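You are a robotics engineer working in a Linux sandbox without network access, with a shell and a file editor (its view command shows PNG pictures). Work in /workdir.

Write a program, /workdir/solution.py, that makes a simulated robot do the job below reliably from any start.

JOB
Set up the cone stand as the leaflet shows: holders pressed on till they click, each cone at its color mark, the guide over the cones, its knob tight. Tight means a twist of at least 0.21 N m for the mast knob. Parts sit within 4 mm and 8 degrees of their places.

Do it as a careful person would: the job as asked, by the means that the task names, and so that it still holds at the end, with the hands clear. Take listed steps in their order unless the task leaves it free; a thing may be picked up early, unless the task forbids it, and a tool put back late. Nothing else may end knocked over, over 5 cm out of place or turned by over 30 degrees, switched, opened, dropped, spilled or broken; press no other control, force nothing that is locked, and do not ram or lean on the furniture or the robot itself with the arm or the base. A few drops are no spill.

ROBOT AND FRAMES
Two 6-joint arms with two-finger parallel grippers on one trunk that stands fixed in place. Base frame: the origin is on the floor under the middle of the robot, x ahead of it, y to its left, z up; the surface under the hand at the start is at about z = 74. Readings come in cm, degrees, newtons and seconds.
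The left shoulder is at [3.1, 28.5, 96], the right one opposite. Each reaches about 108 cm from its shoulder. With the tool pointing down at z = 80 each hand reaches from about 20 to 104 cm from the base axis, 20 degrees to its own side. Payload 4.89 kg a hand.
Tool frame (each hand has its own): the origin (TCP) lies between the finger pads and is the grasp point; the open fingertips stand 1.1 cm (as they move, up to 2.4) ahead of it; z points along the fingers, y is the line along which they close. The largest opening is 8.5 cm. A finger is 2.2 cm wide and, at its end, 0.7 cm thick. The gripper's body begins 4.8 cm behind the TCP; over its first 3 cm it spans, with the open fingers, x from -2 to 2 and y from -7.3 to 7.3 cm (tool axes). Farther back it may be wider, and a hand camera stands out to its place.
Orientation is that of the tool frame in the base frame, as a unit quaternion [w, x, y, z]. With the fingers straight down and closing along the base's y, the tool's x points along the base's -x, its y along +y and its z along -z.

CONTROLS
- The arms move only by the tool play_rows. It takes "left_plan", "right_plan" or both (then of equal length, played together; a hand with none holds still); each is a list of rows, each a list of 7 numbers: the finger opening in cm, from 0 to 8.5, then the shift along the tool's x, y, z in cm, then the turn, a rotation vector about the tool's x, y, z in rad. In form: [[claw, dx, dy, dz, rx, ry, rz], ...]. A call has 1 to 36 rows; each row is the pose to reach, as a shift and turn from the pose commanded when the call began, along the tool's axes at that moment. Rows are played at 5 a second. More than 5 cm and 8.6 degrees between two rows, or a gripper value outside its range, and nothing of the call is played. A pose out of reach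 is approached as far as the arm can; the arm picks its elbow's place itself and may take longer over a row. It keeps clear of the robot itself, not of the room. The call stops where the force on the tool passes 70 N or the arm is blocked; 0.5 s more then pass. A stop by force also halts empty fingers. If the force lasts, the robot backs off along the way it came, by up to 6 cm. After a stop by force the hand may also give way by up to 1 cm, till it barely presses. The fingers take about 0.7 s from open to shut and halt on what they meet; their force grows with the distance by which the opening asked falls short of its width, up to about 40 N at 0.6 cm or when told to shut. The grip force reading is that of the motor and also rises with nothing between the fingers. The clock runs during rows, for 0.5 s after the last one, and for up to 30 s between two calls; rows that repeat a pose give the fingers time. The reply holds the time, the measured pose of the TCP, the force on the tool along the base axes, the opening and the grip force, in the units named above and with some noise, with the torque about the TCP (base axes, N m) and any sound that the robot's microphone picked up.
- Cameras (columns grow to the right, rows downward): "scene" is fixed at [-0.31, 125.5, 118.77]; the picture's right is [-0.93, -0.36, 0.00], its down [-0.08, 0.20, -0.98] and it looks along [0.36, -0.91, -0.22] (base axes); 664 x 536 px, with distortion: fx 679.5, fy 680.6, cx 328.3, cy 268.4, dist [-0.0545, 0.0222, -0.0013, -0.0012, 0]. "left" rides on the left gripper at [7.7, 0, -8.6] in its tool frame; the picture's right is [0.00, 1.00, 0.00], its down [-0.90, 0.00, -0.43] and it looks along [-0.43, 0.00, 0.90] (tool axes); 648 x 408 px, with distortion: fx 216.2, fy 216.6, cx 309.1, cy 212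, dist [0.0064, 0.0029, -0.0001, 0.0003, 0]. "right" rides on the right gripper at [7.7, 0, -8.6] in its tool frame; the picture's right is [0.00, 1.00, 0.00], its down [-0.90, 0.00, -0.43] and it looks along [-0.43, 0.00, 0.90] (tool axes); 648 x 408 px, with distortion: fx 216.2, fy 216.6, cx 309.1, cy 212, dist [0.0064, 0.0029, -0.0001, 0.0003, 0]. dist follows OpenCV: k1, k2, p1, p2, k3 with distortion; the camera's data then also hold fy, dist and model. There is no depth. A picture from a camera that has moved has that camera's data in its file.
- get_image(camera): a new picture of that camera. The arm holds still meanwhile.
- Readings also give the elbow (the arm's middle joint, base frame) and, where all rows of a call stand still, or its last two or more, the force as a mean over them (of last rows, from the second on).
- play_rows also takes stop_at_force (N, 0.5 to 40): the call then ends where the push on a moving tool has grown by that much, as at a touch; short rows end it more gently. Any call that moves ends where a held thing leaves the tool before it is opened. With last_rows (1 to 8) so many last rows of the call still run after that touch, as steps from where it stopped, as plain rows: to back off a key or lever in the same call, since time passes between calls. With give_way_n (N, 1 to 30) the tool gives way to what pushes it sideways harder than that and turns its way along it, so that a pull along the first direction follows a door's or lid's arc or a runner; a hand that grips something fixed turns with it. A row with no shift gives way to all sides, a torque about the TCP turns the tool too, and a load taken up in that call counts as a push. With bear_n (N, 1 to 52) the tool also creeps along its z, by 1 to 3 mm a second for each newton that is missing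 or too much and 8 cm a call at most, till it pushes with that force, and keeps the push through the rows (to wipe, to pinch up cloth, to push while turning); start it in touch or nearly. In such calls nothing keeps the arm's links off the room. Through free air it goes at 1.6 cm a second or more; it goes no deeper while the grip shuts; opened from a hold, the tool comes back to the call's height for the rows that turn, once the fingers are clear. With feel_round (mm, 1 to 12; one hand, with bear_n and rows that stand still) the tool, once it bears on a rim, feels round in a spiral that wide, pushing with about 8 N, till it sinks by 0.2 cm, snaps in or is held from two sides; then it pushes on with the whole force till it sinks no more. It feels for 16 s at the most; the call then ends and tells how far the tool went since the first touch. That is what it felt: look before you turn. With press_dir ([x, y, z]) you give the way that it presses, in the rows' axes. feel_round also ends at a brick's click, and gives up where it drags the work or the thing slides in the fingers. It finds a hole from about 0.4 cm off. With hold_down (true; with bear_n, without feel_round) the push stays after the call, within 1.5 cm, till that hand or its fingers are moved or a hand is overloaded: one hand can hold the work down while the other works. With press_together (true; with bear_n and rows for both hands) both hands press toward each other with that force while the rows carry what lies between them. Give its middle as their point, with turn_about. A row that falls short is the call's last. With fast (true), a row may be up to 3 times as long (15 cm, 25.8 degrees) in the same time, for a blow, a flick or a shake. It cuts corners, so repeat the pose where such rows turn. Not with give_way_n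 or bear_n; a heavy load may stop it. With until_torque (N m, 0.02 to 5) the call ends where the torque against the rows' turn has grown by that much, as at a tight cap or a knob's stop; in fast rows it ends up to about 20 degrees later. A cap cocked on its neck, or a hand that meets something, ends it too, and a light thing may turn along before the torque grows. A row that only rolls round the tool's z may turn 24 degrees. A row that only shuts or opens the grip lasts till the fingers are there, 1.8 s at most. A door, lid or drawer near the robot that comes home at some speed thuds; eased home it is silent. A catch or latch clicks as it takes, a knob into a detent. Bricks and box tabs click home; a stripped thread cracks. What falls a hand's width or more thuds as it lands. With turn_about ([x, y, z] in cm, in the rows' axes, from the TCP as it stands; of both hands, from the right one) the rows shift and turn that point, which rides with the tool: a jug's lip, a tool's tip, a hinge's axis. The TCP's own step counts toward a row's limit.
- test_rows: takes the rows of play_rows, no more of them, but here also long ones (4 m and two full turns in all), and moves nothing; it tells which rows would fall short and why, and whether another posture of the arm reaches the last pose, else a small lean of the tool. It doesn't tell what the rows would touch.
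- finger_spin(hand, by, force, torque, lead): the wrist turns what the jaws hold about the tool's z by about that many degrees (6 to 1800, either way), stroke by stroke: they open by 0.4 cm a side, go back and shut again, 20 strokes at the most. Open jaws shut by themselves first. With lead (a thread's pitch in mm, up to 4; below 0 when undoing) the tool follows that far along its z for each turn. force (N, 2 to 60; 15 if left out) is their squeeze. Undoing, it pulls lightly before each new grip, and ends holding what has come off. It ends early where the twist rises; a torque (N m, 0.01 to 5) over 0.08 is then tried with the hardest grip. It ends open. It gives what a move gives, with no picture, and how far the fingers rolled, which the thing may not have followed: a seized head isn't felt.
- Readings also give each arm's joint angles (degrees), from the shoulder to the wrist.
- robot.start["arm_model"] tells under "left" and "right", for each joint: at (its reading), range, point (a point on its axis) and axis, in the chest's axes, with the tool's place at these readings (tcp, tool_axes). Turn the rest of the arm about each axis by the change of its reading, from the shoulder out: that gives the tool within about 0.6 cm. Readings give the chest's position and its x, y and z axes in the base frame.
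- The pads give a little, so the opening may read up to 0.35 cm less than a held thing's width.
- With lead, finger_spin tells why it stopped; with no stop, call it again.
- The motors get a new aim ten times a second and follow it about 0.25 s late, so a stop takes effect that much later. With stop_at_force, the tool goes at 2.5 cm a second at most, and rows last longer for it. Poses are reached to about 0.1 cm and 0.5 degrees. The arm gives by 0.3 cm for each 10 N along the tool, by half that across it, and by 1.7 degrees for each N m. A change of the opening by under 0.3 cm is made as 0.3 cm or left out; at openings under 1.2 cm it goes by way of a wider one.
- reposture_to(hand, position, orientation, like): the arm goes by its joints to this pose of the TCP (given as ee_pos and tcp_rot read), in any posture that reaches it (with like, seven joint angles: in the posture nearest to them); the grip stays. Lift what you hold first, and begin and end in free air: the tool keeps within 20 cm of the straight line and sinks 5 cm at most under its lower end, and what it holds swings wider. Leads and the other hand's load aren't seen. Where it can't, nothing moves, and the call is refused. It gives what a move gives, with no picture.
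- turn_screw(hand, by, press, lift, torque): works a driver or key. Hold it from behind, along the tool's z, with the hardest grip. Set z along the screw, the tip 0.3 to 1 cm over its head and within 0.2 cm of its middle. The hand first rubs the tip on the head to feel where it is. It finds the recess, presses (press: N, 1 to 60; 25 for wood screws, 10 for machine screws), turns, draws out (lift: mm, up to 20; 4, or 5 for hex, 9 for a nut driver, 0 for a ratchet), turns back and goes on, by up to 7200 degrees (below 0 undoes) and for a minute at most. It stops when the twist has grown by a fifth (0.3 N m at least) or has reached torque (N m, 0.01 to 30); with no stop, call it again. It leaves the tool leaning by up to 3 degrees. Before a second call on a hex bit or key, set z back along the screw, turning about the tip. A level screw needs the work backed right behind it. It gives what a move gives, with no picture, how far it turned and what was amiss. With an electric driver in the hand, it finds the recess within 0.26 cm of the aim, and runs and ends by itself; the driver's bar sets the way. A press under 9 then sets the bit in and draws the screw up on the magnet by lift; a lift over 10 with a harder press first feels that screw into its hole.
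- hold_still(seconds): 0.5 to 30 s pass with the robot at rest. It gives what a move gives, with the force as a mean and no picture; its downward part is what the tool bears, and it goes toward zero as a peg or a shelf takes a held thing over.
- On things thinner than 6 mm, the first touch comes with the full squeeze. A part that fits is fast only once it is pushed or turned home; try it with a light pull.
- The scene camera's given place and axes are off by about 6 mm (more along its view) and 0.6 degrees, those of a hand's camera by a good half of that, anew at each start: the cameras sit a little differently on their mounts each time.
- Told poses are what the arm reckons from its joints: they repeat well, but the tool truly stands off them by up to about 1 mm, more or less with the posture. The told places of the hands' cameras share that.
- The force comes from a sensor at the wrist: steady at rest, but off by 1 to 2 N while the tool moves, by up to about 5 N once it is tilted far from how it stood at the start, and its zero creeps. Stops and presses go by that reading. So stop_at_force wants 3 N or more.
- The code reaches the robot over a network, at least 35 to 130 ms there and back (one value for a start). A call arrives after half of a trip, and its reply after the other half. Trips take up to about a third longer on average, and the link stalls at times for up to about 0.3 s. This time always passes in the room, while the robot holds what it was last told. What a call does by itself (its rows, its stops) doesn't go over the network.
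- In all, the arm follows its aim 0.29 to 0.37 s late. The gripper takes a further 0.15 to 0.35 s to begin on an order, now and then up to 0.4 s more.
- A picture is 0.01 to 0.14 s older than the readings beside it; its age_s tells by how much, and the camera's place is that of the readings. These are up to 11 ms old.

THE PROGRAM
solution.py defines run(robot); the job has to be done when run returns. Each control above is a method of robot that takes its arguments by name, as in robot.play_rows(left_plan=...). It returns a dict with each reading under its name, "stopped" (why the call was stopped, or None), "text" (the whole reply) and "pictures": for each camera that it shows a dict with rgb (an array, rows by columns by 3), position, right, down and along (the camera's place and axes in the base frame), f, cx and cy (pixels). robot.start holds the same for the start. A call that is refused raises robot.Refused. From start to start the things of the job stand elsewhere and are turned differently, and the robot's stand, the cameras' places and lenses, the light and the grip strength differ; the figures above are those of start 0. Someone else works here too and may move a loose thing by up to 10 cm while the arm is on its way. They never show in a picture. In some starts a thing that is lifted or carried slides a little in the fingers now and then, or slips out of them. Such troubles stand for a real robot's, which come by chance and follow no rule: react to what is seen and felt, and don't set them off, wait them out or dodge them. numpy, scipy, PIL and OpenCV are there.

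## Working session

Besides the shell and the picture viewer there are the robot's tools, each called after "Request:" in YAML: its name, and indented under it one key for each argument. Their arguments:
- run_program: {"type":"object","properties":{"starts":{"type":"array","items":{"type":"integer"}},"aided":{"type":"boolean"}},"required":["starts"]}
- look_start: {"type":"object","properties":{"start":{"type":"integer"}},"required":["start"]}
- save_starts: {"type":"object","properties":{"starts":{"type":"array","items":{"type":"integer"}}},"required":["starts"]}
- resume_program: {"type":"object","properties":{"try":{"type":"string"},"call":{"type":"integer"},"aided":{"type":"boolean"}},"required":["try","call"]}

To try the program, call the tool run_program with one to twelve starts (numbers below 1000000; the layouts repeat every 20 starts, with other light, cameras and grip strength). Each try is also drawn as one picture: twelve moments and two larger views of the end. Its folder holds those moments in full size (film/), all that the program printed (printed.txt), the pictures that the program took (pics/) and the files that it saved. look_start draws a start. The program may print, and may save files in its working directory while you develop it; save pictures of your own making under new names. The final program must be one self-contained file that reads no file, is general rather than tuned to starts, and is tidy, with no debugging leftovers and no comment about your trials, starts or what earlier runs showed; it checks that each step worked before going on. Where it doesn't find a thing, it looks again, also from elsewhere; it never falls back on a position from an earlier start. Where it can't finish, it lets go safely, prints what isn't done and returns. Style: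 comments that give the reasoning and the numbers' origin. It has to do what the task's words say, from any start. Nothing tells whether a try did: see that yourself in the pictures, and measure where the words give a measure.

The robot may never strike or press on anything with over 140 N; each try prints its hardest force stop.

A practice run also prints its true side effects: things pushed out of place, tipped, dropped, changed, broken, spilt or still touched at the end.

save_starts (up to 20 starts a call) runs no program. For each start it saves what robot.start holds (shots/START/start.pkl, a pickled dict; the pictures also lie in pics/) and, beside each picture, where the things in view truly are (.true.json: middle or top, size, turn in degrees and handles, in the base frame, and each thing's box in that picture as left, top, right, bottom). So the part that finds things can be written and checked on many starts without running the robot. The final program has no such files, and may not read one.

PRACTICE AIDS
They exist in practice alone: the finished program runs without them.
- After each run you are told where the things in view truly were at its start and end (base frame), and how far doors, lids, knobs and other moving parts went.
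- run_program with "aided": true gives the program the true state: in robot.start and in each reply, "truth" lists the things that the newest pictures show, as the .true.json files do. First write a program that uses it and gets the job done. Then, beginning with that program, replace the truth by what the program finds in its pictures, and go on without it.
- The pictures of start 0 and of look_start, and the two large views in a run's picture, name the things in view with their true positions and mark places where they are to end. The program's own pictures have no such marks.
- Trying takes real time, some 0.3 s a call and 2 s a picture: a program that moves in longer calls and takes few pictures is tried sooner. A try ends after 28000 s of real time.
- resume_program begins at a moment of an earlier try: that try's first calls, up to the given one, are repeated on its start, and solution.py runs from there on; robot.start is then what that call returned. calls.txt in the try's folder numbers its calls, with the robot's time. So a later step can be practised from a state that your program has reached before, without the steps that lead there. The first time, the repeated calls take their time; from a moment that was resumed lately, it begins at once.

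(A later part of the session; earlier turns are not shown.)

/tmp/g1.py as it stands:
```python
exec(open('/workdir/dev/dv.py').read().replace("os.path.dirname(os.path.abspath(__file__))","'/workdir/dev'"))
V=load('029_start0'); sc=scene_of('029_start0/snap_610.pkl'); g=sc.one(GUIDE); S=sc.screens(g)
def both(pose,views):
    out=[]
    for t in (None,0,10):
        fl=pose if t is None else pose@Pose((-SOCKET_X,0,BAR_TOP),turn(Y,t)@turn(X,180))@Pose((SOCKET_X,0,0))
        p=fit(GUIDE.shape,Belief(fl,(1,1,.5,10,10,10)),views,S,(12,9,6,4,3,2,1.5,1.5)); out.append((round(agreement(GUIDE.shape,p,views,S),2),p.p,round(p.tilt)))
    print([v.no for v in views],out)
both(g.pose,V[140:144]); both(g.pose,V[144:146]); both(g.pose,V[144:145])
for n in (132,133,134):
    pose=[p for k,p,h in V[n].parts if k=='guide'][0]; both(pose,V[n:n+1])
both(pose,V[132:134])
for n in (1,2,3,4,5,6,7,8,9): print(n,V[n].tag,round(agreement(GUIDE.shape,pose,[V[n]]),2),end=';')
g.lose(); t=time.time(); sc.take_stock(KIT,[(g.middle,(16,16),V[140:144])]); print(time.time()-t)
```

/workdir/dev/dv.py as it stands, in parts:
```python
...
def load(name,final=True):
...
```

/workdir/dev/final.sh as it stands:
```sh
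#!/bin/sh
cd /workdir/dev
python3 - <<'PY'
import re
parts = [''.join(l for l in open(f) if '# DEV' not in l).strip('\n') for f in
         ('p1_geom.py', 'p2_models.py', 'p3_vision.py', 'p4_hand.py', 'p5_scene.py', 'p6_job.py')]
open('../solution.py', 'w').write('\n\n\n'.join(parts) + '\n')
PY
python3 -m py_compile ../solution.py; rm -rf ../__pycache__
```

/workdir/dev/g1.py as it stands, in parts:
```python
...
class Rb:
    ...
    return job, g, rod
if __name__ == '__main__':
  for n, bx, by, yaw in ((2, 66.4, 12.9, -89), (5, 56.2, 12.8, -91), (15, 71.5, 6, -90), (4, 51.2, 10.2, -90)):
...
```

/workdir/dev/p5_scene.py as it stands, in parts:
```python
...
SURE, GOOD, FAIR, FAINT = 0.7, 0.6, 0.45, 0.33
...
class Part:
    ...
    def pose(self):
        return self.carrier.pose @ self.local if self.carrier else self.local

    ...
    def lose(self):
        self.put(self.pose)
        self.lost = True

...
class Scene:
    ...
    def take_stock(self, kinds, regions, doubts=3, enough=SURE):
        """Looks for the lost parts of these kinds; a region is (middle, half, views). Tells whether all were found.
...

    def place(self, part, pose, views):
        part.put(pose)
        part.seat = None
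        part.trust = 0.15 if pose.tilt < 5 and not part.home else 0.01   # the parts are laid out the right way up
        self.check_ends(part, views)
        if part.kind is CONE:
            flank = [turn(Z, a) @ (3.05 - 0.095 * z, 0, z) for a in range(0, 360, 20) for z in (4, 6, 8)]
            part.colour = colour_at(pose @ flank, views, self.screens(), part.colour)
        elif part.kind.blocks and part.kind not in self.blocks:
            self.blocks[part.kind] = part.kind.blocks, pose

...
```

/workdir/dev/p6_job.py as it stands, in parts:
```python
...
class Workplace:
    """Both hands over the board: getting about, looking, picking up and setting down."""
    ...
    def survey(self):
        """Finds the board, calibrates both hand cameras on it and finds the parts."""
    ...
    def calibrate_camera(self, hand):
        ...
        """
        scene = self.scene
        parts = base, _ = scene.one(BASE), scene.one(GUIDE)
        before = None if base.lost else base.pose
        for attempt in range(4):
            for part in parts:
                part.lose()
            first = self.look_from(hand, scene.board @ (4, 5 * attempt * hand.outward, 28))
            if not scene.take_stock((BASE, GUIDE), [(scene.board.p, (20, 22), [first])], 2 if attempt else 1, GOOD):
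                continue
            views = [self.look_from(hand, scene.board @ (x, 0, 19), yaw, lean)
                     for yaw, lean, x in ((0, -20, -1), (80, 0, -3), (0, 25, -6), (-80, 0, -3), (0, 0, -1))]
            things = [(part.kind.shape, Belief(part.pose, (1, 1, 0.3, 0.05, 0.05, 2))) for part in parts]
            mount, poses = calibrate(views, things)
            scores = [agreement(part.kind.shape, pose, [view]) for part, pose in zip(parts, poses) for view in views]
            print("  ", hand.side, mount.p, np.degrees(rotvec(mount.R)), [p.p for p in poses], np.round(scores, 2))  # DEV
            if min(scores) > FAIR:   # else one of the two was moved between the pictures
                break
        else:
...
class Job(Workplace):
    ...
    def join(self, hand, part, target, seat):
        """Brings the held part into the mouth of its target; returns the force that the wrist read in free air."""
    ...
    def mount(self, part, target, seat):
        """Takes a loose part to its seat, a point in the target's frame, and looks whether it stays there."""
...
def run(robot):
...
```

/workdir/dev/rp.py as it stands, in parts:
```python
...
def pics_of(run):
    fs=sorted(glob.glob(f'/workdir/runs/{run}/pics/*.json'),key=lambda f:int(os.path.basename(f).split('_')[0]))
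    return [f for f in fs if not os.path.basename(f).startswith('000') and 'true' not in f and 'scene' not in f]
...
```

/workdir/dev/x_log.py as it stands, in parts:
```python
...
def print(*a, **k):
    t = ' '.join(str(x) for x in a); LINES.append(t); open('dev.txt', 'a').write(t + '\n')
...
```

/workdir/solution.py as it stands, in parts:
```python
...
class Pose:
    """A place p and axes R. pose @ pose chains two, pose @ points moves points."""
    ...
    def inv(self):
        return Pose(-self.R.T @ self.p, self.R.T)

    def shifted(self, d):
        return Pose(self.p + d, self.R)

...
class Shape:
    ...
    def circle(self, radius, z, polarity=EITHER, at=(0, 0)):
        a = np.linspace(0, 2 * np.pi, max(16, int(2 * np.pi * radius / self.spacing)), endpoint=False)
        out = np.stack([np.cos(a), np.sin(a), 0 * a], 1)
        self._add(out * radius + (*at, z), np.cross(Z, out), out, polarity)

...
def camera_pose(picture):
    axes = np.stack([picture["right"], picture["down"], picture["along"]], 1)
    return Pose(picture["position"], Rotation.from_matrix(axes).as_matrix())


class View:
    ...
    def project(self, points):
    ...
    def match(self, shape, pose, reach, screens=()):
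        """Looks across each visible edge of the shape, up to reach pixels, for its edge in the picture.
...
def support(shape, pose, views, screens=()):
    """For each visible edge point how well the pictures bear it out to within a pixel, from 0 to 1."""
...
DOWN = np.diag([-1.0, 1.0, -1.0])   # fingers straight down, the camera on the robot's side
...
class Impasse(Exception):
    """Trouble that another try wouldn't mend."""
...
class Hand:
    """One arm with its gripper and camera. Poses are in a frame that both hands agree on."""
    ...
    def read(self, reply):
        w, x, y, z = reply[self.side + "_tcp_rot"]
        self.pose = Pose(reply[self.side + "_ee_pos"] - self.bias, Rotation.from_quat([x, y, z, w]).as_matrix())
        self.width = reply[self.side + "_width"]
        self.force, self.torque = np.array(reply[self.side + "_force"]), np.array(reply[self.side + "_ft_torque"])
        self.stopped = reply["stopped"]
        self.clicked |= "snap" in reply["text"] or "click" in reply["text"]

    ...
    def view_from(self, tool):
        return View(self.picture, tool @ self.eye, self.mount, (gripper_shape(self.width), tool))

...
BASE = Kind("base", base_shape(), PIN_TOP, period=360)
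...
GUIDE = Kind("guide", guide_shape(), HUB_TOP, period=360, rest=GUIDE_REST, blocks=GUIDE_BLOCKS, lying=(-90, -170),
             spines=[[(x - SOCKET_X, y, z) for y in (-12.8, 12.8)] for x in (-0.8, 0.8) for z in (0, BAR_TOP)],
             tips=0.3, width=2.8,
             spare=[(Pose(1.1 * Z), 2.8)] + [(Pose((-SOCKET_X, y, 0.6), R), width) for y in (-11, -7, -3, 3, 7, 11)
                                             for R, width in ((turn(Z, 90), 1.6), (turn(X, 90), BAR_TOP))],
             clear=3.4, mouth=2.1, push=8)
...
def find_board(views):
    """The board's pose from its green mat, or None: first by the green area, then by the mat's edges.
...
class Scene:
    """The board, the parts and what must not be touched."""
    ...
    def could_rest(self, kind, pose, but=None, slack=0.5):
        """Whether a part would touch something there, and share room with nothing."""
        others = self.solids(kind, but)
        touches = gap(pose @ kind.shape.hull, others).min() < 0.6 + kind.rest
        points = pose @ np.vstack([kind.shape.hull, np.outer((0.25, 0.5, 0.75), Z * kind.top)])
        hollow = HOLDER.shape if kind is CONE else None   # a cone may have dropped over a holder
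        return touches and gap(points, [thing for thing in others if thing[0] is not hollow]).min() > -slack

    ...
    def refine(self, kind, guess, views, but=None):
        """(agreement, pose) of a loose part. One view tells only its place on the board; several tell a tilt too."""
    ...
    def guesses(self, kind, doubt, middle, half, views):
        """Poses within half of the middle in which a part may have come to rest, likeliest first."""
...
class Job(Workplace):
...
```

View /tmp/f231.png

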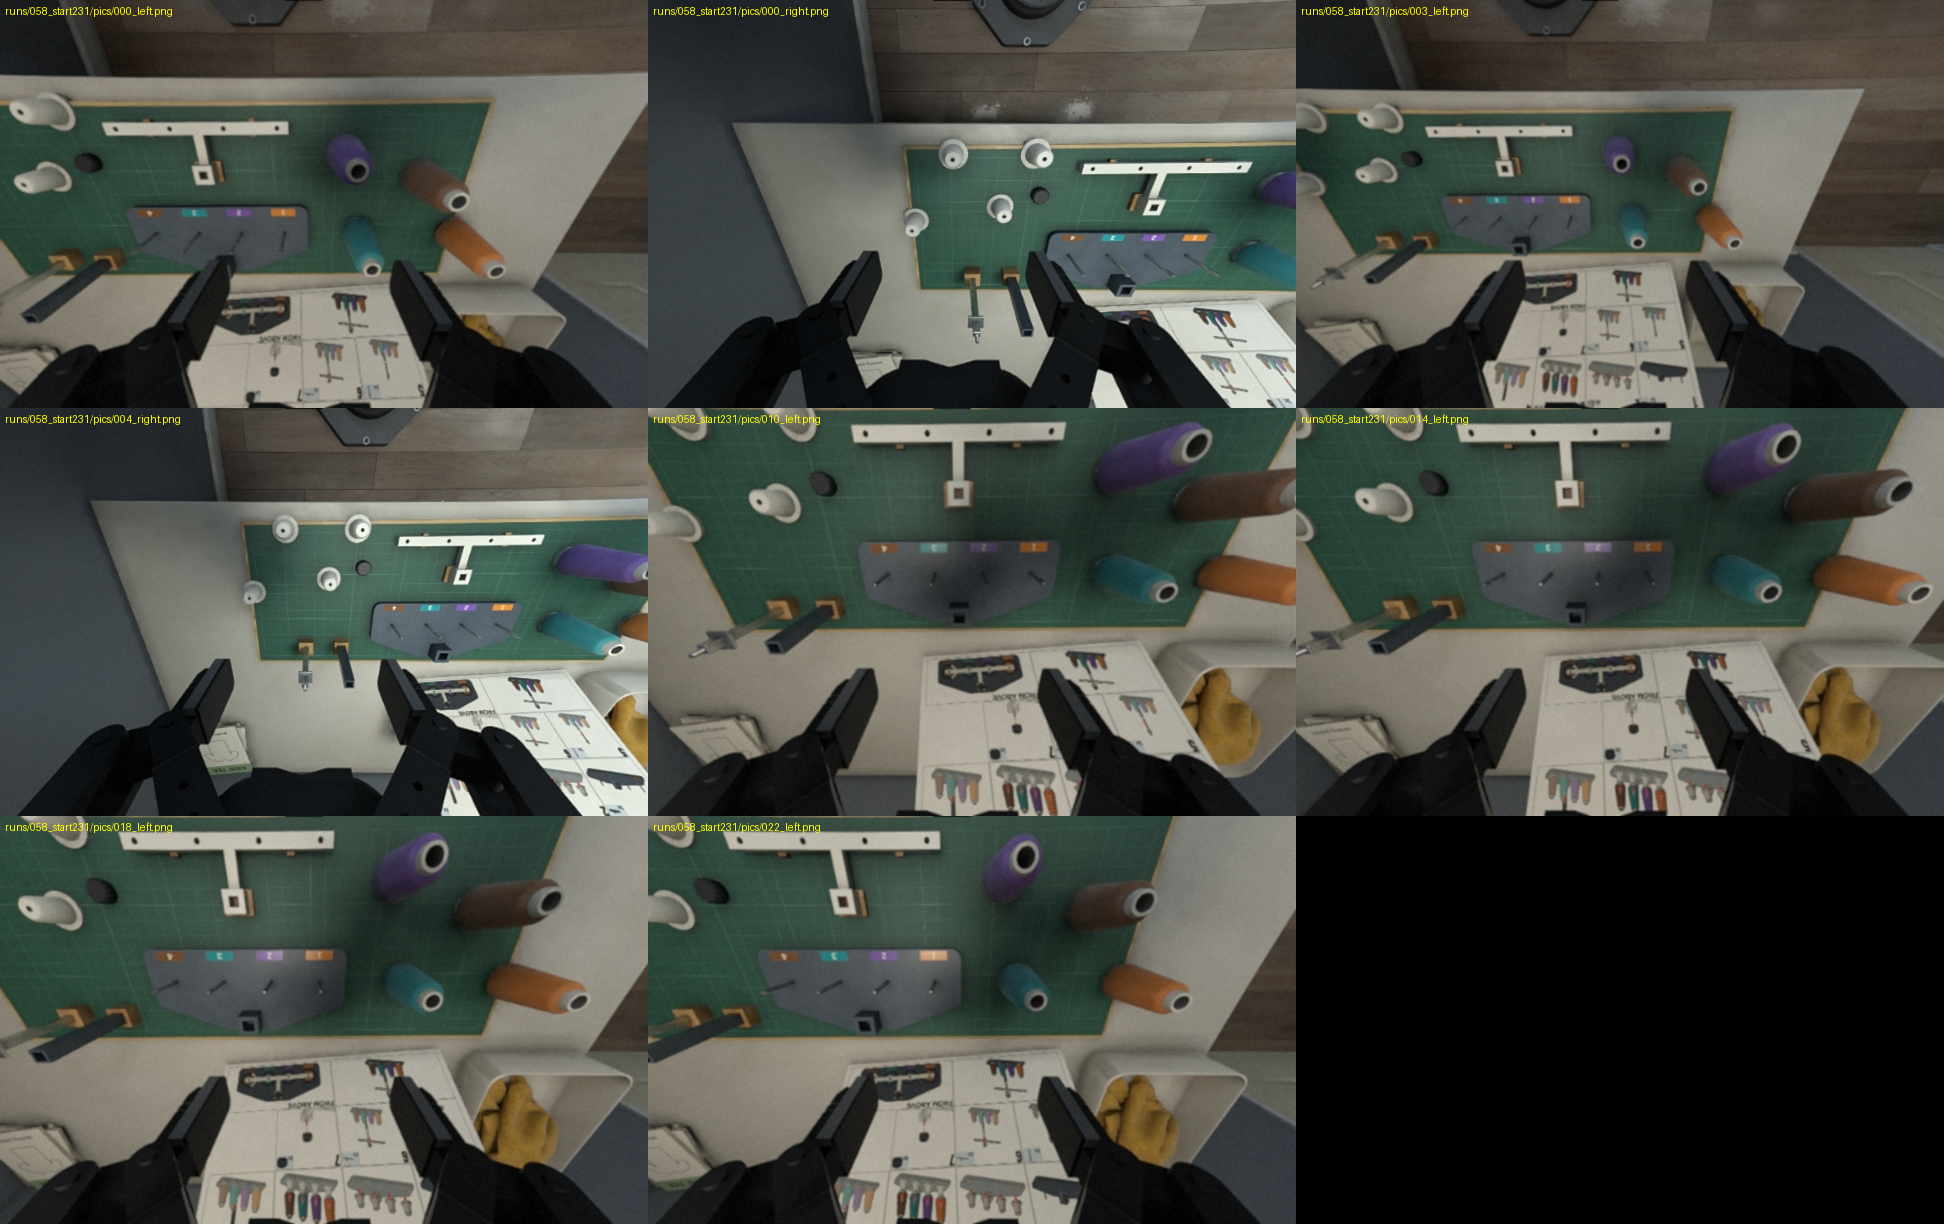

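```bash
cd /workdir; sed -n '/^class View/,/^def search(/p' solution.py; grep -n "def base_shape" -A32 solution.py; cat /tmp/w.py | head -30
```

```text
class View:
    """One picture, with the camera's place corrected by the calibrated error of its mount."""

    def __init__(self, picture, told, mount, hand):
        self.told, self.camera = told, told @ mount
        self.focal = np.array([picture["f"], picture.get("fy", picture["f"])])
        self.centre = np.array([picture["cx"], picture["cy"]])
        self.dist = picture.get("dist", np.zeros(5))
        self.rgb = np.asarray(picture["rgb"], np.float32)
        self.hand = hand   # (shape, pose) of the gripper, which is always in the picture

    def project(self, points):
        q = self.camera.inv() @ points
        depth = np.maximum(q[..., 2], 0.1)
        x, y = np.clip(q[..., 0] / depth, -3, 3), np.clip(q[..., 1] / depth, -3, 3)
        k1, k2, p1, p2, k3 = self.dist
        r = x * x + y * y
        radial = 1 + r * (k1 + r * (k2 + r * k3))
        bent = [x * radial + 2 * p1 * x * y + p2 * (r + 2 * x * x), y * radial + p1 * (r + 2 * y * y) + 2 * p2 * x * y]
        return np.stack(bent, -1) * self.focal + self.centre

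    def pixels(self, points):
        uv = np.clip(np.round(self.project(points)), 0, np.array(self.rgb.shape[1::-1]) - 1).astype(int)
        return uv[..., 1], uv[..., 0]

    def rays(self, uv):
        """The directions (base axes) in which the pixels look."""
        lens = np.array([(self.focal[0], 0, self.centre[0]), (0, self.focal[1], self.centre[1]), (0, 0, 1)])
        xy = cv2.undistortPoints(np.reshape(uv, (-1, 1, 2)).astype(float), lens, np.array(self.dist))[:, 0]
        return unit(np.c_[xy, np.ones(len(xy))]) @ self.camera.R.T

    def sight(self, screens=()):
        """For each pixel how far (up to 200) it sees before the hand or a screen is in the way; 0 at the border."""
        rows, columns = self.rgb.shape[:2]
        uv = np.mgrid[1.5:columns:4, 1.5:rows:4].T
        rays = 200 * self.rays(uv)
        shares = [shape.entry(pose.inv() @ self.camera.p, rays @ pose.R) for shape, pose in (self.hand, *screens)]
        distances = np.kron(np.min(shares, 0).reshape(uv.shape[:2]), np.full((4, 4), 200))
        return np.pad(distances[4:rows - 4, 4:columns - 4], 4)

    @cached_property
    def beyond_hand(self):
        return self.sight() > 100

    def shows(self, points, screens=()):
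        """Which points lie in the picture and aren't hidden by the hand or by the (shape, pose) screens."""
        uv = self.project(points)
        seen = (points - self.camera.p) @ self.camera.R[:, 2] > 2
        seen &= ((uv > 4) & (uv < np.array(self.rgb.shape[1::-1]) - 5)).all(1)
        for shape, pose in (self.hand, *screens):
            back = pose.inv()
            seen[seen] = ~shape.hides(back @ self.camera.p, back @ points[seen])
        return seen

    def sample(self, uv, image=None):
        uv = np.asarray(uv, np.float32)
        return cv2.remap(self.rgb if image is None else image, uv[..., 0], uv[..., 1], cv2.INTER_LINEAR,
                         borderMode=cv2.BORDER_REPLICATE)

    def edges(self, shape, pose):
        """The edges (base frame) that the shape turns to the camera."""
        eye = pose.inv() @ self.camera.p
        edges = (shape.off_foot if pose.tilt > 40 else shape).edges_from(eye)
        return moved_edges(edges[~shape.hides(eye, edges[:, :3])], pose)

    def trace(self, edges):
        """The edges' places, directions and outward normals in the picture."""
        points, tangents, outward = edges[:, :3], edges[:, 3:6], edges[:, 6:9]
        uv, ahead, outside = self.project(np.array([points, points + 0.01 * tangents, points + 0.01 * outward]))
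        along = unit(ahead - uv)
        normal = along[:, ::-1] * (1, -1)
        return uv, along, normal * np.where(((outside - uv) * normal).sum(1) < 0, -1, 1)[:, None]

    def match(self, shape, pose, reach, screens=()):
        """Looks across each visible edge of the shape, up to reach pixels, for its edge in the picture.

        Returns the edges, their normals in the picture, how far off the edge was found, and a weight
        from 0 (none found) to 1 (a clear one).
        """
        edges = self.edges(shape, pose)
        edges = edges[self.shows(edges[:, :3], screens)]
        uv, along, normal = self.trace(edges)
        if not len(edges):
            return edges, normal, np.zeros(0), np.zeros(0)
        steps = np.arange(-np.ceil(reach) - 2, np.ceil(reach) + 2.1, 0.5)
        across = uv[:, None] + steps[:, None] * normal[:, None]
        profile = np.mean([self.sample(across + k * along[:, None]) for k in (-1, 0, 1)], 0)
        slope = 2 * gaussian_filter1d(profile, 1.2, axis=1, order=1, mode="nearest")
        polarity = edges[:, 9:10]
        strength = np.where(polarity == EITHER, np.sqrt((slope ** 2).mean(2)), -polarity * slope.mean(2))
        # Contrast counts against the brightness nearby, so that an edge in shadow is as good as one in the light.
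        contrast = strength / (gaussian_filter1d(profile.mean(2), 3, axis=1, mode="nearest") + 30)
        clarity = np.clip((contrast - 0.012) / 0.05, 0, 1)
        peak = (strength >= np.roll(strength, 1, 1)) & (strength > np.roll(strength, -1, 1)) & (np.abs(steps) <= reach)
        merit = peak * clarity * np.sqrt(np.maximum(contrast, 0)) * np.exp(-(steps / reach) ** 2)
        row, best = np.arange(len(uv)), np.clip(merit.argmax(1), 1, len(steps) - 2)
        a, b, c = (strength[row, best + k] for k in (-1, 0, 1))
        offset = steps[best] + 0.5 * np.clip(0.5 * (a - c) / np.minimum(a - 2 * b + c, -1e-6), -1, 1)
        return edges, normal, offset, clarity[row, best] * (merit[row, best] > 0)

    @cached_property
    def edge_maps(self):
        """How clear an edge lies within 2 px of each pixel (0 to 255), by [polarity matters, its direction]."""
        smooth = cv2.GaussianBlur(self.rgb, (0, 0), 0.8)
        du, dv = cv2.Sobel(smooth, -1, 1, 0, scale=1 / 8), cv2.Sobel(smooth, -1, 0, 1, scale=1 / 8)
        level = cv2.GaussianBlur(smooth.mean(2), (0, 0), 1.5) + 30
        steepest = np.sqrt((du ** 2 + dv ** 2).mean(2))
        maps = np.zeros((2, DIRECTIONS, *level.shape), np.uint8)
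        for k in range(DIRECTIONS):
            a = 2 * np.pi * k / DIRECTIONS
            slope = du * float(np.cos(a)) + dv * float(np.sin(a))
            either = np.sqrt((slope ** 2).mean(2))
            for matters, strength in enumerate((either, -slope.mean(2))):
                clarity = np.clip((strength / level - 0.012) / 0.06, 0, 1) * (either > 0.92 * steepest)
                maps[matters, k] = 255 * cv2.GaussianBlur(cv2.dilate(clarity, np.ones((3, 3))), (0, 0), 0.8)
        return maps

    def votes(self, shape, pose, shifts, sight):
        """For each shift of the pose the sum of clarity along the shape's edges, and how many points that sums."""
        edges = self.edges(shape, pose)
        edges = edges[np.linspace(0, len(edges) - 1, min(len(edges), 80)).astype(int)]
        normal = self.trace(edges)[2] * np.where(edges[:, 9:10] == DARK, -1, 1)
        direction = np.round(np.arctan2(normal[:, 1], normal[:, 0]) / (2 * np.pi) * DIRECTIONS).astype(int) % DIRECTIONS
        points = edges[:, :3] + shifts[:, None]
        v, u = self.pixels(points)
        seen = sight[v, u] > np.linalg.norm(points - self.camera.p, axis=2) - 0.3
        return (seen * self.edge_maps[(edges[:, 9] != EITHER).astype(int), direction, v, u]).sum(1) / 255, seen.sum(1)

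    @cached_property
    def segments(self):
        """The rays (base axes) to both ends of each straight edge of 15 px or more, found in red and in blue."""
        detector, ends = cv2.createLineSegmentDetector(cv2.LSD_REFINE_STD, 0.8, 0.6, 1.0), [np.zeros((0, 2, 2))]
        for channel in (0, 2):
            found = detector.detect(np.uint8(255 * np.sqrt(self.rgb[..., channel] / 255)))[0]
            ends += [] if found is None else [found.reshape(-1, 2, 2)]
        ends = np.vstack(ends)
        u, v = ends.mean(1).astype(int).T
        ends = ends[(np.linalg.norm(ends[:, 1] - ends[:, 0], axis=1) > 15) & self.beyond_hand[v, u]]
        return self.rays(ends).reshape(-1, 2, 3) if len(ends) else np.zeros((0, 2, 3))

    def clarity(self, points, directions):
        """How clear an edge is seen at the points along the directions (0 to 1); 0.3 where the hand hides it."""
        du, dv = np.moveaxis(self.project(points + 0.01 * directions) - self.project(points), -1, 0)
        normal = np.round(np.arctan2(du, -dv) / (2 * np.pi) * DIRECTIONS).astype(int) % DIRECTIONS
        v, u = self.pixels(points)
        return np.where(self.beyond_hand[v, u], self.edge_maps[0, normal, v, u] / 255, 0.3)

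    def gradient(self, points, normal):
        """Pixels along the normal for each cm that the points move (base axes)."""
        uv = self.project(points)
        return np.stack([((self.project(points + 0.01 * a) - uv) * normal).sum(1) for a in (X, Y, Z)], 1) / 0.01


class Belief:
    """What is known of a pose before looking.

    sigma is in cm and degrees, along and about the given axes; the shifts are those of pivot, a point of the part.
    """

    def __init__(self, pose, sigma, axes=np.eye(3), pivot=(0, 0, 0)):
        self.pose = pose
        at_pivot = np.eye(6)
        at_pivot[:3, 3:] = np.cross(np.eye(3), pose.R @ pivot).T
        scaled = at_pivot.T @ np.kron(np.eye(2), axes) / np.r_[sigma[:3], np.radians(sigma[3:])]
        self.information = scaled @ scaled.T

    def pull(self, pose):
        return self.information @ np.r_[self.pose.p - pose.p, rotvec(self.pose.R @ pose.R.T)]


EDGE_NOISE = 0.6   # px; more than one edge point's scatter, since neighbours share their errors


def edge_rows(view, shape, pose, reach, screens):
    """One weighted linear equation for each edge found: by the part's twist, by the camera's, and the misfit."""
    edges, normal, offset, weight = view.match(shape, pose, reach, screens)
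    points = edges[:, :3]
    g = view.gradient(points, normal)
    w = np.sqrt(weight / (1 + (offset / (0.3 * reach)) ** 2) ** 2) / (EDGE_NOISE * max(1, reach / 2))
    by_part = np.hstack([g, np.cross(points - pose.p, g)])
    by_camera = -np.hstack([g @ view.told.R, np.cross(points - view.camera.p, g) @ view.told.R])
    return by_part * w[:, None], by_camera * w[:, None], offset * w


def fit(shape, belief, views, screens=(), reaches=REACHES, start=None):
    """Moves a shape till its edges lie on those in the pictures (Gauss-Newton, with a narrowing search)."""
    pose = start or belief.pose
    for reach in reaches:
        H, b = belief.information.copy(), belief.pull(pose)
        for view in views:
            J, _, misfit = edge_rows(view, shape, pose, reach, screens)
            H, b = H + J.T @ J, b + J.T @ misfit
        pose = pose.nudged(np.linalg.solve(H, b))
    return pose


def support(shape, pose, views, screens=()):
    """For each visible edge point how well the pictures bear it out to within a pixel, from 0 to 1."""
    hits = []
    for view in views:
        scale = view.focal[0] / np.linalg.norm(view.camera.p - pose.p)
        slack = np.hypot(0.9, 0.06 * scale)   # the model itself may be 0.06 cm off
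        _, _, offset, weight = view.match(shape, pose, 2 * slack, screens)
        hits.append(np.minimum(2 * weight, 1) * np.exp(-(offset / slack) ** 2))
    return np.concatenate(hits)


def agreement(shape, pose, views, screens=()):
    """The share of the visible edge points that the pictures bear out, lowered where there are few."""
    hits = support(shape, pose, views, screens)
    return hits.sum() / max(len(hits), ENOUGH)


def weakest_agreement(shape, pose, views, screens):
    """The agreement of those edges that face the way (seen from above) in which it is least."""
    hits, facing = support(shape, pose, views, screens), []
    for view in views:
        edges, normal, _, _ = view.match(shape, pose, 1, screens)
        facing.append(unit(view.gradient(edges[:, :3], normal)))
    weights = (np.vstack(facing) @ np.transpose([turn(Z, a) @ X for a in range(0, 180, 15)])) ** 2
    return ((hits @ weights + 3 * hits.mean()) / (weights.sum(0) + 3)).min()   # a point or two tell nothing


def sightings(shape, pose, views, screens):
    """In how many of the pictures the shape would show, counting parts of it."""
    return sum(view.shows(view.edges(shape, pose)[:, :3], screens).mean() for view in views)


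def tally(shape, pose, shifts, views, sights):
    """For each shift of the pose the mean clarity along the shape's edges, lowered where little of it shows."""
    sums, counts = zip(*(view.votes(shape, pose, shifts, sight) for view, sight in zip(views, sights)))
    return sum(sums) / np.maximum(sum(counts), 30 * len(views))


def search(shape, ways, middle, half, views, screens=(), settle=None):
261:def base_shape():
262-    s = Shape(0.5)
263-    s.solid([(-4.9, -15.2), (4.0, -15.2), (8.4, -3.8), (8.4, 3.8), (4.0, 15.2), (-4.9, 15.2)], 0, PLATE_TOP)
264-    s.line((-4.95, -13.5, PLATE_TOP - 0.15), (-4.95, 13.5, PLATE_TOP - 0.15), -X)
265-    s.line((8.4, -3.2, PLATE_TOP), (8.4, 3.2, PLATE_TOP), X)
266-    for side in (1, -1):
267-        s.line((-3, 15.38 * side, PLATE_TOP), (2.6, 15.38 * side, PLATE_TOP), Y * side)
268-        s.line((4.63, 13.73 * side, PLATE_TOP), (8.03, 4.73 * side, PLATE_TOP), unit(np.array([9.0, 3.4 * side, 0])))
269-    s.spacing = 0.3
270-    s.prism(square(3.2, SOCKET_X), PLATE_TOP, SOCKET_TOP, uprights=EITHER)
271-    s.outline(square(1.86, SOCKET_X), SOCKET_TOP, DARK)
272-    for y in PIN_Y:
273-        z = PLATE_TOP + 0.05   # the marks are labels; their front edges blend with that of the plate
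274-        s.line((MARK_X + 0.7, y - 2, z), (MARK_X + 0.7, y + 2, z), X)
275-        for side in (1, -1):
276-            s.line((MARK_X - 0.7, y + 2 * side, z), (MARK_X + 0.7, y + 2 * side, z), Y * side)
277-        s.barrel(0.3, PLATE_TOP, 0.3, PIN_TOP - 0.7, at=(0, y))
278-    return s
279-
280-
281-def holder_shape(standing=True):
282-    """While it stands, the flange's side is as dark as the mat; else it is as bright as its top."""
283-    s = Shape(0.25)
284-    s.off_foot = holder_shape(False) if standing else s
285-    s.barrel(2.4, 0, 2.4, FLANGE_TOP, None)
286-    s.barrel(1.72, FLANGE_TOP, 1.38, HOLDER_TOP - 0.3)
287-    s.barrel(1.38, HOLDER_TOP - 0.3, 1.15, HOLDER_TOP, None)
288-    s.circle(1.15, HOLDER_TOP)
289-    s.circle(0.3, HOLDER_TOP, DARK)
290-    if standing:
291-        s.circle(2.42, FLANGE_TOP, BRIGHT)
292-    else:
293-        s.circle(2.39, 0)
import os; os.chdir('/workdir/dev'); __file__='/workdir/dev/dv.py'
exec(open('dv.py').read())
class FakeRobot:
    def __init__(s,d): s.start=d
def job_of(run,snap):
    st=pickle.load(open(f'../runs/{run}/snap_{snap}.pkl','rb'))
    d=pickle.load(open(f'../shots/{int(run.split("start")[1])%20}/start.pkl','rb')); job=Job(FakeRobot(d)); sc=job.scene=scene_of(f'{run}/snap_{snap}.pkl')
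    for h,d in zip(job.hands,st['hands']): h.pose=Pose(*d['pose']); h.width=d['width']; h.opening=d['opening']; h.gripped=d['gripped']
    for p,d in zip(sc.parts,st['parts']):
        if d['carrier'] and d['carrier'][0]=='hand': p.put(p.pose,job.hands[d['carrier'][1]])
    return job
```

Request:
save_starts:
  starts: [231]

```text
shots/231: start.pkl, pics/000_scene.true.json, pics/000_right.true.json, pics/000_left.true.json
```

```bash
cd /workdir; cat > dev/g3.py <<'EOF'
import sys, os, json; sys.path.insert(0, '/workdir/dev')
from g1 import *
def pic(f):
    p = json.load(open(f)); p['rgb'] = cv2.imread(f[:-5] + '.png')[:, :, ::-1]; return p
d = pickle.load(open('/workdir/shots/231/start.pkl', 'rb')); r = Rb(); r.start = d
job = Job(r)
def view(name):
    p = pic(f'/workdir/runs/058_start231/pics/{name}.json'); h = job.hands['right' in name]
    h.picture = p; h.pose = camera_pose(p) @ h.eye.inv(); return h.view_from(h.pose)
board = find_board([view('003_left'), view('004_right')]); print(board.p, board.yaw)
for name in ('010_left', '014_left', '018_left', '022_left', '003_left', '004_right'):
    v = view(name); sc = Scene(board)
    for kind in (BASE, GUIDE):
        for doubt in (0, 1):
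            gs = list(itertools.islice(sc.guesses(kind, doubt, board.p, (20, 22), [v]), 4))
            out = [sc.refine(kind, g, [v]) for g in gs]
            print(name, kind.name, doubt, [(round(float(s), 2), np.round(p.p, 1).tolist(), round(p.yaw, 1), bool(sc.could_rest(kind, p))) for s, p in out[:2]])
    truth = Pose((71.1, 5.4, board.p[2]))
    s, p = sc.refine(BASE, truth, [v]); print('   from truth', round(s, 2), p.p, p.yaw)
    im = cv2.resize(np.uint8(np.clip(v.rgb[..., ::-1] * 1.8, 0, 255)), None, fx=4, fy=4, interpolation=cv2.INTER_CUBIC)
    e, nrm, off, w = v.match(BASE.shape, p, 2.2); uv = v.project(e[:, :3]); hits = support(BASE.shape, p, [v])
    for (a, b), h in zip(uv, hits): cv2.circle(im, (int(4 * a + 1.5), int(4 * b + 1.5)), 2, (0, int(255 * h), int(255 * (1 - h))), -1)
    lo, hi = (4 * (uv.min(0) - 15)).astype(int), (4 * (uv.max(0) + 15)).astype(int)
    cv2.imwrite(f'/tmp/b_{name}.png', im[lo[1]:hi[1], lo[0]:hi[0]])
EOF
python3 dev/g3.py /workdir/solution.py; rm -rf __pycache__ dev/__pycache__; sed -n '/^def search(/,/^def calibrate/p' solution.py | head -40;  sed -n '/^def calibrate/,/^# ------/p' solution.py
```

```text
[66.70651465  5.214505   74.87261841] -0.017902238403426148
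010_left base 0 [(0.53, [71.4, 5.3, 74.9], np.float64(0.3), True), (0.39, [71.3, 12.8, 74.9], np.float64(0.3), True)]
010_left base 1 [(0.53, [71.4, 5.3, 74.9], np.float64(0.3), True), (0.39, [71.3, 12.8, 74.9], np.float64(0.3), True)]
010_left guide 0 [(0.39, [60.0, 5.3, 75.9], np.float64(-0.2), True), (0.2, [60.0, 3.8, 75.9], np.float64(-0.1), True)]
010_left guide 1 [(0.39, [60.0, 5.3, 75.9], np.float64(-0.2), True), (0.2, [60.0, 3.8, 75.9], np.float64(-0.1), True)]
   from truth 0.53 [71.30162815  5.33016271 74.88016424] 0.19462147472535865
014_left base 0 [(0.53, [71.4, 5.1, 74.9], np.float64(-0.3), True), (0.39, [71.4, -2.4, 74.9], np.float64(-0.4), True)]
014_left base 1 [(0.53, [71.4, 5.1, 74.9], np.float64(-0.3), True), (0.39, [71.4, -2.4, 74.9], np.float64(-0.4), True)]
014_left guide 0 [(0.36, [60.0, 5.1, 75.9], np.float64(0.1), True), (0.21, [60.0, 6.5, 75.9], np.float64(-0.2), True)]
014_left guide 1 [(0.33, [59.8, 5.0, 74.9], np.float64(-0.0), True), (0.22, [59.8, 6.4, 74.9], np.float64(-0.0), True)]
   from truth 0.51 [71.24230381  5.32258903 74.87966891] -0.18906047649462332
018_left base 0 [(0.58, [71.4, 5.1, 74.9], np.float64(-0.1), True), (0.42, [71.3, -2.4, 74.9], np.float64(-0.2), True)]
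018_left base 1 [(0.58, [71.4, 5.1, 74.9], np.float64(-0.1), True), (0.42, [71.3, -2.4, 74.9], np.float64(-0.3), True)]
018_left guide 0 [(0.46, [60.1, 5.0, 75.9], np.float64(0.3), True), (0.31, [60.1, 6.4, 75.9], np.float64(0.2), True)]
018_left guide 1 [(0.46, [60.1, 5.0, 75.9], np.float64(0.3), True), (0.31, [60.1, 6.4, 75.9], np.float64(0.2), True)]
   from truth 0.57 [71.3155748   5.19020314 74.88069986] -0.06163328252823293
022_left base 0 [(0.61, [71.3, 5.0, 74.9], np.float64(-0.1), True), (0.37, [71.4, 12.5, 74.9], np.float64(-0.5), True)]
022_left base 1 [(0.61, [71.3, 5.0, 74.9], np.float64(-0.1), True), (0.37, [71.4, 12.5, 74.9], np.float64(-0.5), True)]
022_left guide 0 [(0.45, [60.2, 4.9, 75.9], np.float64(0.4), True), (0.3, [60.1, 6.3, 75.9], np.float64(0.5), True)]
022_left guide 1 [(0.32, [59.8, 4.5, 74.9], np.float64(-0.1), True), (0.24, [59.8, 5.9, 74.9], np.float64(0.2), True)]
   from truth 0.6 [71.30487646  5.09563066 74.88389958] -0.22262678678085523
003_left base 0 [(0.74, [71.5, 5.0, 74.9], np.float64(0.0), True), (0.51, [71.5, 5.8, 74.9], np.float64(0.3), True)]
003_left base 1 [(0.74, [71.5, 5.0, 74.9], np.float64(0.0), True), (0.51, [71.5, 5.8, 74.9], np.float64(0.3), True)]
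003_left guide 0 [(0.73, [60.4, 4.9, 75.9], np.float64(0.3), True), (0.51, [60.3, 6.4, 75.9], np.float64(0.3), True)]
003_left guide 1 [(0.74, [60.4, 4.9, 75.9], np.float64(0.3), True), (0.46, [60.4, 4.0, 74.9], np.float64(0.3), True)]
   from truth 0.74 [71.47423768  5.05626269 74.88200998] -0.13403009797693385
004_right base 0 [(0.8, [71.5, 4.9, 74.9], np.float64(0.2), True), (0.2, [85.6, 2.6, 74.9], np.float64(1.6), False)]
004_right base 1 [(0.8, [71.5, 4.9, 74.9], np.float64(0.2), True), (0.19, [85.6, 2.6, 74.9], np.float64(1.6), False)]
004_right guide 0 [(0.88, [60.8, 4.9, 75.9], np.float64(0.2), True), (0.59, [60.8, 3.5, 75.9], np.float64(0.3), True)]
004_right guide 1 [(0.88, [60.8, 4.9, 75.9], np.float64(0.2), True), (0.59, [60.8, 3.5, 75.9], np.float64(0.3), True)]
   from truth 0.4 [71.41785802  5.5323719  74.86810947] 0.7982846356315277
def search(shape, ways, middle, half, views, screens=(), settle=None):
    """Yields, likeliest first, poses of a shape that rests in one of the ways (poses) within half (x, y) of middle.

    settle(way, places) may give the height that it takes at each place, or nan where it wouldn't stay.
    """
    top = middle + Z * max((way @ shape.hull)[:, 2].max() for way in ways)
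    step = 3 * min(np.linalg.norm(view.camera.p - top) / view.focal[0] for view in views)   # edge_maps forgives 2 px
    n = 16   # which edges face a camera is worked out once for a tile of n by n places
    nx, ny = np.ceil(2 * np.array(half) / (step * n)).astype(int)
    grid = np.moveaxis(np.mgrid[:nx * n, :ny * n, :1], 0, -1)
    cells = grid.reshape(nx, n, ny, n, 3).swapaxes(1, 2).reshape(-1, n * n, 3)
    tiles, found = middle + step * (cells - cells.mean((0, 1))), []
    sights = [view.sight(screens) for view in views]
    for way in ways:
        if settle:
            tiles[..., 2] = settle(way, tiles)
        for places in tiles:
            places = places[~np.isnan(places[:, 2])]
            if len(places):
                typical = np.median(places, 0)
                scores = tally(shape, way.shifted(typical), places - typical, views, sights)
                found += [(scores[k], way, places[k]) for k in np.argsort(-scores)[:12]]
    told = []
    for _, way, place in sorted(found, key=lambda item: -item[0])[:600]:
        pose = way.shifted(place)
        if all(flat(pose.p - other.p) > 1.2 or angle(pose.up, other.up) > 40 for other in told):
            told.append(pose)
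            yield pose


def straight_edges(views, unexplained):
    """Yields both ends of straight edges in space, longest and clearest first, where unexplained(points) holds.

    Each edge of one picture is cut with the plane of each edge of another; the rest of the pictures
    tell which pairs are real.
    """
    found = []
    for a, b in itertools.permutations(views, 2):
        planes = unit(np.cross(b.segments[:, 0], b.segments[:, 1]))
        depth = planes @ (b.camera.p - a.camera.p) / (a.segments @ planes.T + 1e-9)
def calibrate(views, things):
    """Finds the error of a hand camera's mount from parts that it saw under several rolls and tilts.

    things is a list of (shape, belief); the parts' poses are refined along with the mount.
    """
    # At first the parts may show further off than a fit reaches. So the last one is searched for in each
    # picture alone, where it seems shifted by the error of its own place less that of the camera's.
    (shape, belief), rows, shifts = things[-1], [0.3 * np.eye(5)], [np.zeros(5)]
    for view in views:
        ray = belief.pose.p - view.told.p
        rows.append(np.c_[np.eye(2), (np.outer(ray / ray[2], Z) - np.eye(3))[:2] @ view.told.R])
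        seen = next(search(shape, [Pose(R=belief.pose.R)], belief.pose.p, (3, 3), [view]))
        shifts.append((seen.p - belief.pose.p)[:2])
    guess = np.linalg.lstsq(np.vstack(rows), np.concatenate(shifts), rcond=None)[0]
    mount, poses = Pose(guess[2:]), [belief.pose.shifted((*guess[:2], 0)) for _, belief in things]
    as_told = Belief(Pose(), (0.5, 0.5, 0.5, 0.5, 0.5, 0.5))   # the mount is off by some mm and tenths of a degree
    for reach in (12, 10, 8, 8, 6, 4, 3, 2, 2, 1.5, 1.5):
        H, b = np.zeros((6 + 6 * len(things),) * 2), np.zeros(6 + 6 * len(things))
        H[:6, :6], b[:6] = as_told.information, as_told.pull(mount)
        for k, (shape, belief) in enumerate(things):
            own = np.arange(6 * k + 6, 6 * k + 12)
            H[np.ix_(own, own)], b[own] = belief.information, belief.pull(poses[k])
            both = np.r_[:6, own]
            for view in views:
                view.camera = view.told @ mount
                by_part, by_camera, misfit = edge_rows(view, shape, poses[k], reach, ())
                J = np.hstack([by_camera, by_part])
                H[np.ix_(both, both)] += J.T @ J
                b[both] += J.T @ misfit
        step = np.linalg.solve(H, b).reshape(-1, 6)
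        mount = mount.nudged(step[0])
        poses = [pose.nudged(twist) for pose, twist in zip(poses, step[1:])]
    for view in views:
        view.camera = view.told @ mount
    return mount, poses


# ---------------------------------------------------------------- the hands
```

View /tmp/b_010_left.png

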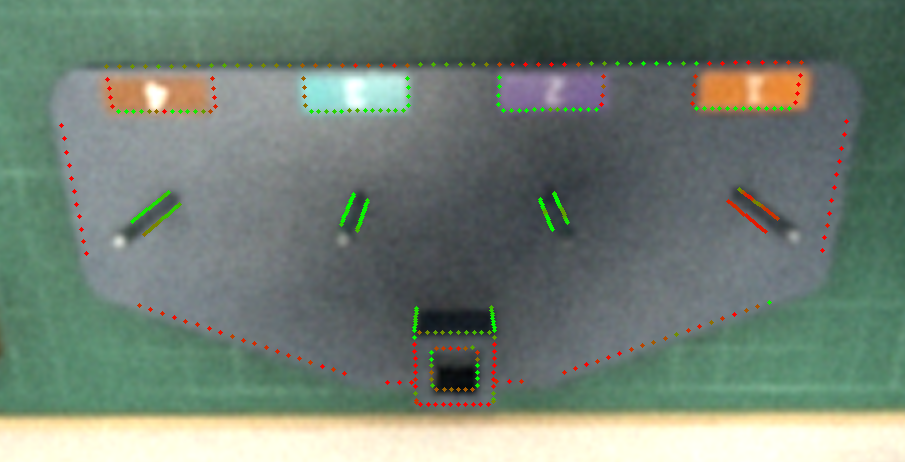

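```bash
cd /workdir; nproc; python3 - <<'EOF'
p='dev/p6_job.py'; s=open(p).read()
old='''            if not scene.take_stock((BASE, GUIDE), [(scene.board.p, (20, 22), [first])], 2 if attempt else 1, GOOD):
                continue
'''
new='''            if not scene.spot(parts, first, 2 if attempt else 1):
                continue
'''
assert s.count(old)==1
open(p,'w').write(s.replace(old,new))
p='dev/p5_scene.py'; s=open(p).read()
old='''    def place(self, part, pose, views):
'''
new='''    def spot(self, parts, view, doubts):
        """Looks for these parts round the board's middle with a camera that isn't calibrated yet.

        It may sit over a cm from its told place along its view; a fit forgives the wrong scale of about half that.
        """
        for depth in (0, 0.7, -0.7, 1.4, -1.4):
            view.camera = view.told @ Pose(depth * Z)
            if self.take_stock([part.kind for part in parts], [(self.board.p, (20, 22), [view])], doubts, GOOD):
                return True
            for part in parts:
                part.lose()
        return False

    def place(self, part, pose, views):
'''
assert s.count(old)==1
open(p,'w').write(s.replace(old,new))
EOF
cd dev && ./final.sh; cd ..; cp solution.py /tmp/v6.py
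cat > dev/g4.py <<'EOF'
import os; os.environ['OMP_NUM_THREADS'] = os.environ['OPENBLAS_NUM_THREADS'] = '1'
import sys, json, time; sys.path.insert(0, '/workdir/dev')
from g1 import *
cv2.setNumThreads(1)
class Stop(Exception): pass
def replay(run, deltas):
    fs = sorted(glob.glob(f'/workdir/runs/{run}/pics/*.json'), key=lambda f: int(os.path.basename(f).split('_')[0]))
    fs = [f for f in fs if not os.path.basename(f).startswith('000') and 'true' not in f and 'scene' not in f]
    def pic(f):
        p = json.load(open(f)); p['rgb'] = cv2.imread(f[:-5] + '.png')[:, :, ::-1]
        c = camera_pose(p) @ deltas['right' in f]
        p['position'], p['right'], p['down'], p['along'] = c.p, *c.R.T
        return p
    r = Rb(); r.start = pickle.load(open(f"/workdir/shots/{int(run.split('start')[1]) % 20}/start.pkl", 'rb')); job = Job(r)
    for h, f in zip(job.hands, fs): h.eye = Pose((58, 24 * h.outward, 110), DOWN).inv() @ camera_pose(pic(f))
    def play(self, tools, **k): self.pose = tools[-1]; self.stopped = None
    def look(self):
        f = fs.pop(0)
        if self.side not in f: raise Impasse('ran out')
        self.picture = pic(f); self.pose = (camera_pose(self.picture) @ self.eye.inv()).shifted(-self.bias)
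        return self.view_from(self.pose)
    S.Hand.play, S.Hand.look = play, look
    S.Workplace.look_from = lambda self, hand, *a, **k: hand.look()
    def leaf(self, views): raise Stop
    S.Scene.find_leaflet = leaf
    try: job.survey()
    except Stop: return job
    except Impasse as e: return None
def one(run):
    t = time.time(); job = replay(run, (Pose(), Pose()))
    if not job: return f'{run} FAILED plain'
    out = f"{run} mounts {np.round(job.hands[0].mount.p, 2)} {np.round(job.hands[1].mount.p, 2)}"
    rng = np.random.default_rng(int(run.split('start')[1]))
    for sign in (1, -1) if len(sys.argv) > 2 else ():
        want = [Pose((*rng.uniform(-0.8, 0.8, 2), s * rng.uniform(1.0, 1.6)), Rotation.from_rotvec(np.radians(rng.uniform(-0.7, 0.7, 3))).as_matrix()) for s in (sign, -sign)]
        j = replay(run, [h.mount @ w.inv() for h, w in zip(job.hands, want)])
        out += ' | ' + ' '.join(f'{w.p[2]:.1f}' for w in want) + ' '
        out += 'FAILED' if not j else ' '.join(f'{np.linalg.norm(h.mount.p - w.p):.2f}' for h, w in zip(j.hands, want)) + f' base {np.linalg.norm(j.scene.one(BASE).pose.p - job.scene.one(BASE).pose.p):.2f}'
    return out + f' ({time.time() - t:.0f}s)'
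if __name__ == '__main__':
    from multiprocessing import Pool
    runs = sorted(os.path.basename(d) for b in ('055', '056', '058') for d in glob.glob(f'/workdir/runs/{b}_*') if '231' not in d)
    with Pool(os.cpu_count()) as pool:
        for line in pool.imap(one, runs[:int(sys.argv[2]) if len(sys.argv) > 2 else 99]): print(line, flush=True)
EOF
timeout 500 python3 dev/g4.py /tmp/v6.py 16; rm -rf __pycache__ dev/__pycache__
```

```text
2
055_start210 mounts [ 0.32 -0.05  0.43] [ 0.14  0.19 -0.13] | 1.2 -1.5 FAILED | -1.4 1.6 FAILED (388s)
055_start211 mounts [-0.21 -0.21 -0.27] [-0.33 -0.    0.33] | 1.1 -1.1 0.01 0.01 base 0.00 | -1.3 1.0 0.00 0.01 base 0.00 (29s)
055_start212 mounts [ 0.26  0.08 -0.29] [-0.09 -0.01  0.5 ] | 1.3 -1.1 0.01 0.00 base 0.00 | -1.1 1.2 0.00 0.00 base 0.00 (31s)
055_start213 mounts [-0.31  0.1  -0.27] [ 0.28  0.22 -0.19] | 1.2 -1.2 0.00 0.05 base 0.00 | -1.2 1.3 FAILED (37s)
055_start221 mounts [ 0.08  0.26 -0.29] [-0.07  0.39 -0.79] | 1.5 -1.1 0.01 0.00 base 0.00 | -1.3 1.5 0.01 0.01 base 0.00 (24s)
055_start226 mounts [-0.31  0.15  0.02] [-0.36  0.05 -0.1 ] | 1.6 -1.5 0.01 0.00 base 0.00 | -1.3 1.0 0.00 0.00 base 0.00 (27s)
055_start227 mounts [-0.11 -0.    0.38] [ 0.37  0.27 -0.22] | 1.1 -1.1 0.00 0.00 base 0.00 | -1.2 1.4 0.00 0.01 base 0.00 (24s)
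055_start236 mounts [-0.08 -0.08  0.72] [0.09 0.15 0.23] | 1.6 -1.1 0.00 0.00 base 0.00 | -1.1 1.2 0.01 0.00 base 0.00 (27s)
055_start238 mounts [-0.22  0.14 -0.37] [0.01 0.39 0.3 ] | 1.6 -1.4 0.01 0.00 base 0.00 | -1.5 1.0 0.01 0.00 base 0.00 (26s)
055_start241 mounts [0.3  0.09 0.06] [ 0.02 -0.15 -0.58] | 1.4 -1.3 0.00 0.00 base 0.00 | -1.5 1.6 0.01 0.00 base 0.00 (27s)
055_start246 mounts [-0.12  0.12 -0.8 ] [0.04 0.3  0.12] | 1.5 -1.1 0.00 0.01 base 0.00 | -1.3 1.1 0.01 0.02 base 0.00 (25s)
055_start258 mounts [ 0.33  0.15 -0.19] [ 0.54 -0.11 -0.49] | 1.5 -1.2 FAILED | -1.0 1.0 0.01 0.01 base 0.00 (28s)
056_start214 mounts [-0.2   0.25  0.34] [-0.09 -0.22  0.45] | 1.0 -1.3 0.01 0.01 base 0.00 | -1.3 1.3 0.02 0.01 base 0.00 (26s)
056_start215 mounts [ 0.11 -0.09  0.24] [0.28 0.07 0.47] | 1.6 -1.5 0.01 0.01 base 0.00 | -1.6 1.4 FAILED (30s)
056_start217 mounts [-0.06  0.2   0.75] [ 0.12  0.15 -0.72] | 1.4 -1.5 FAILED | -1.0 1.4 0.00 0.01 base 0.00 (25s)
056_start219 mounts [ 0.32 -0.26 -0.6 ] [ 0.07 -0.23  0.11] | 1.5 -1.4 0.01 0.00 base 0.00 | -1.0 1.6 0.00 0.00 base 0.00 (28s)
```

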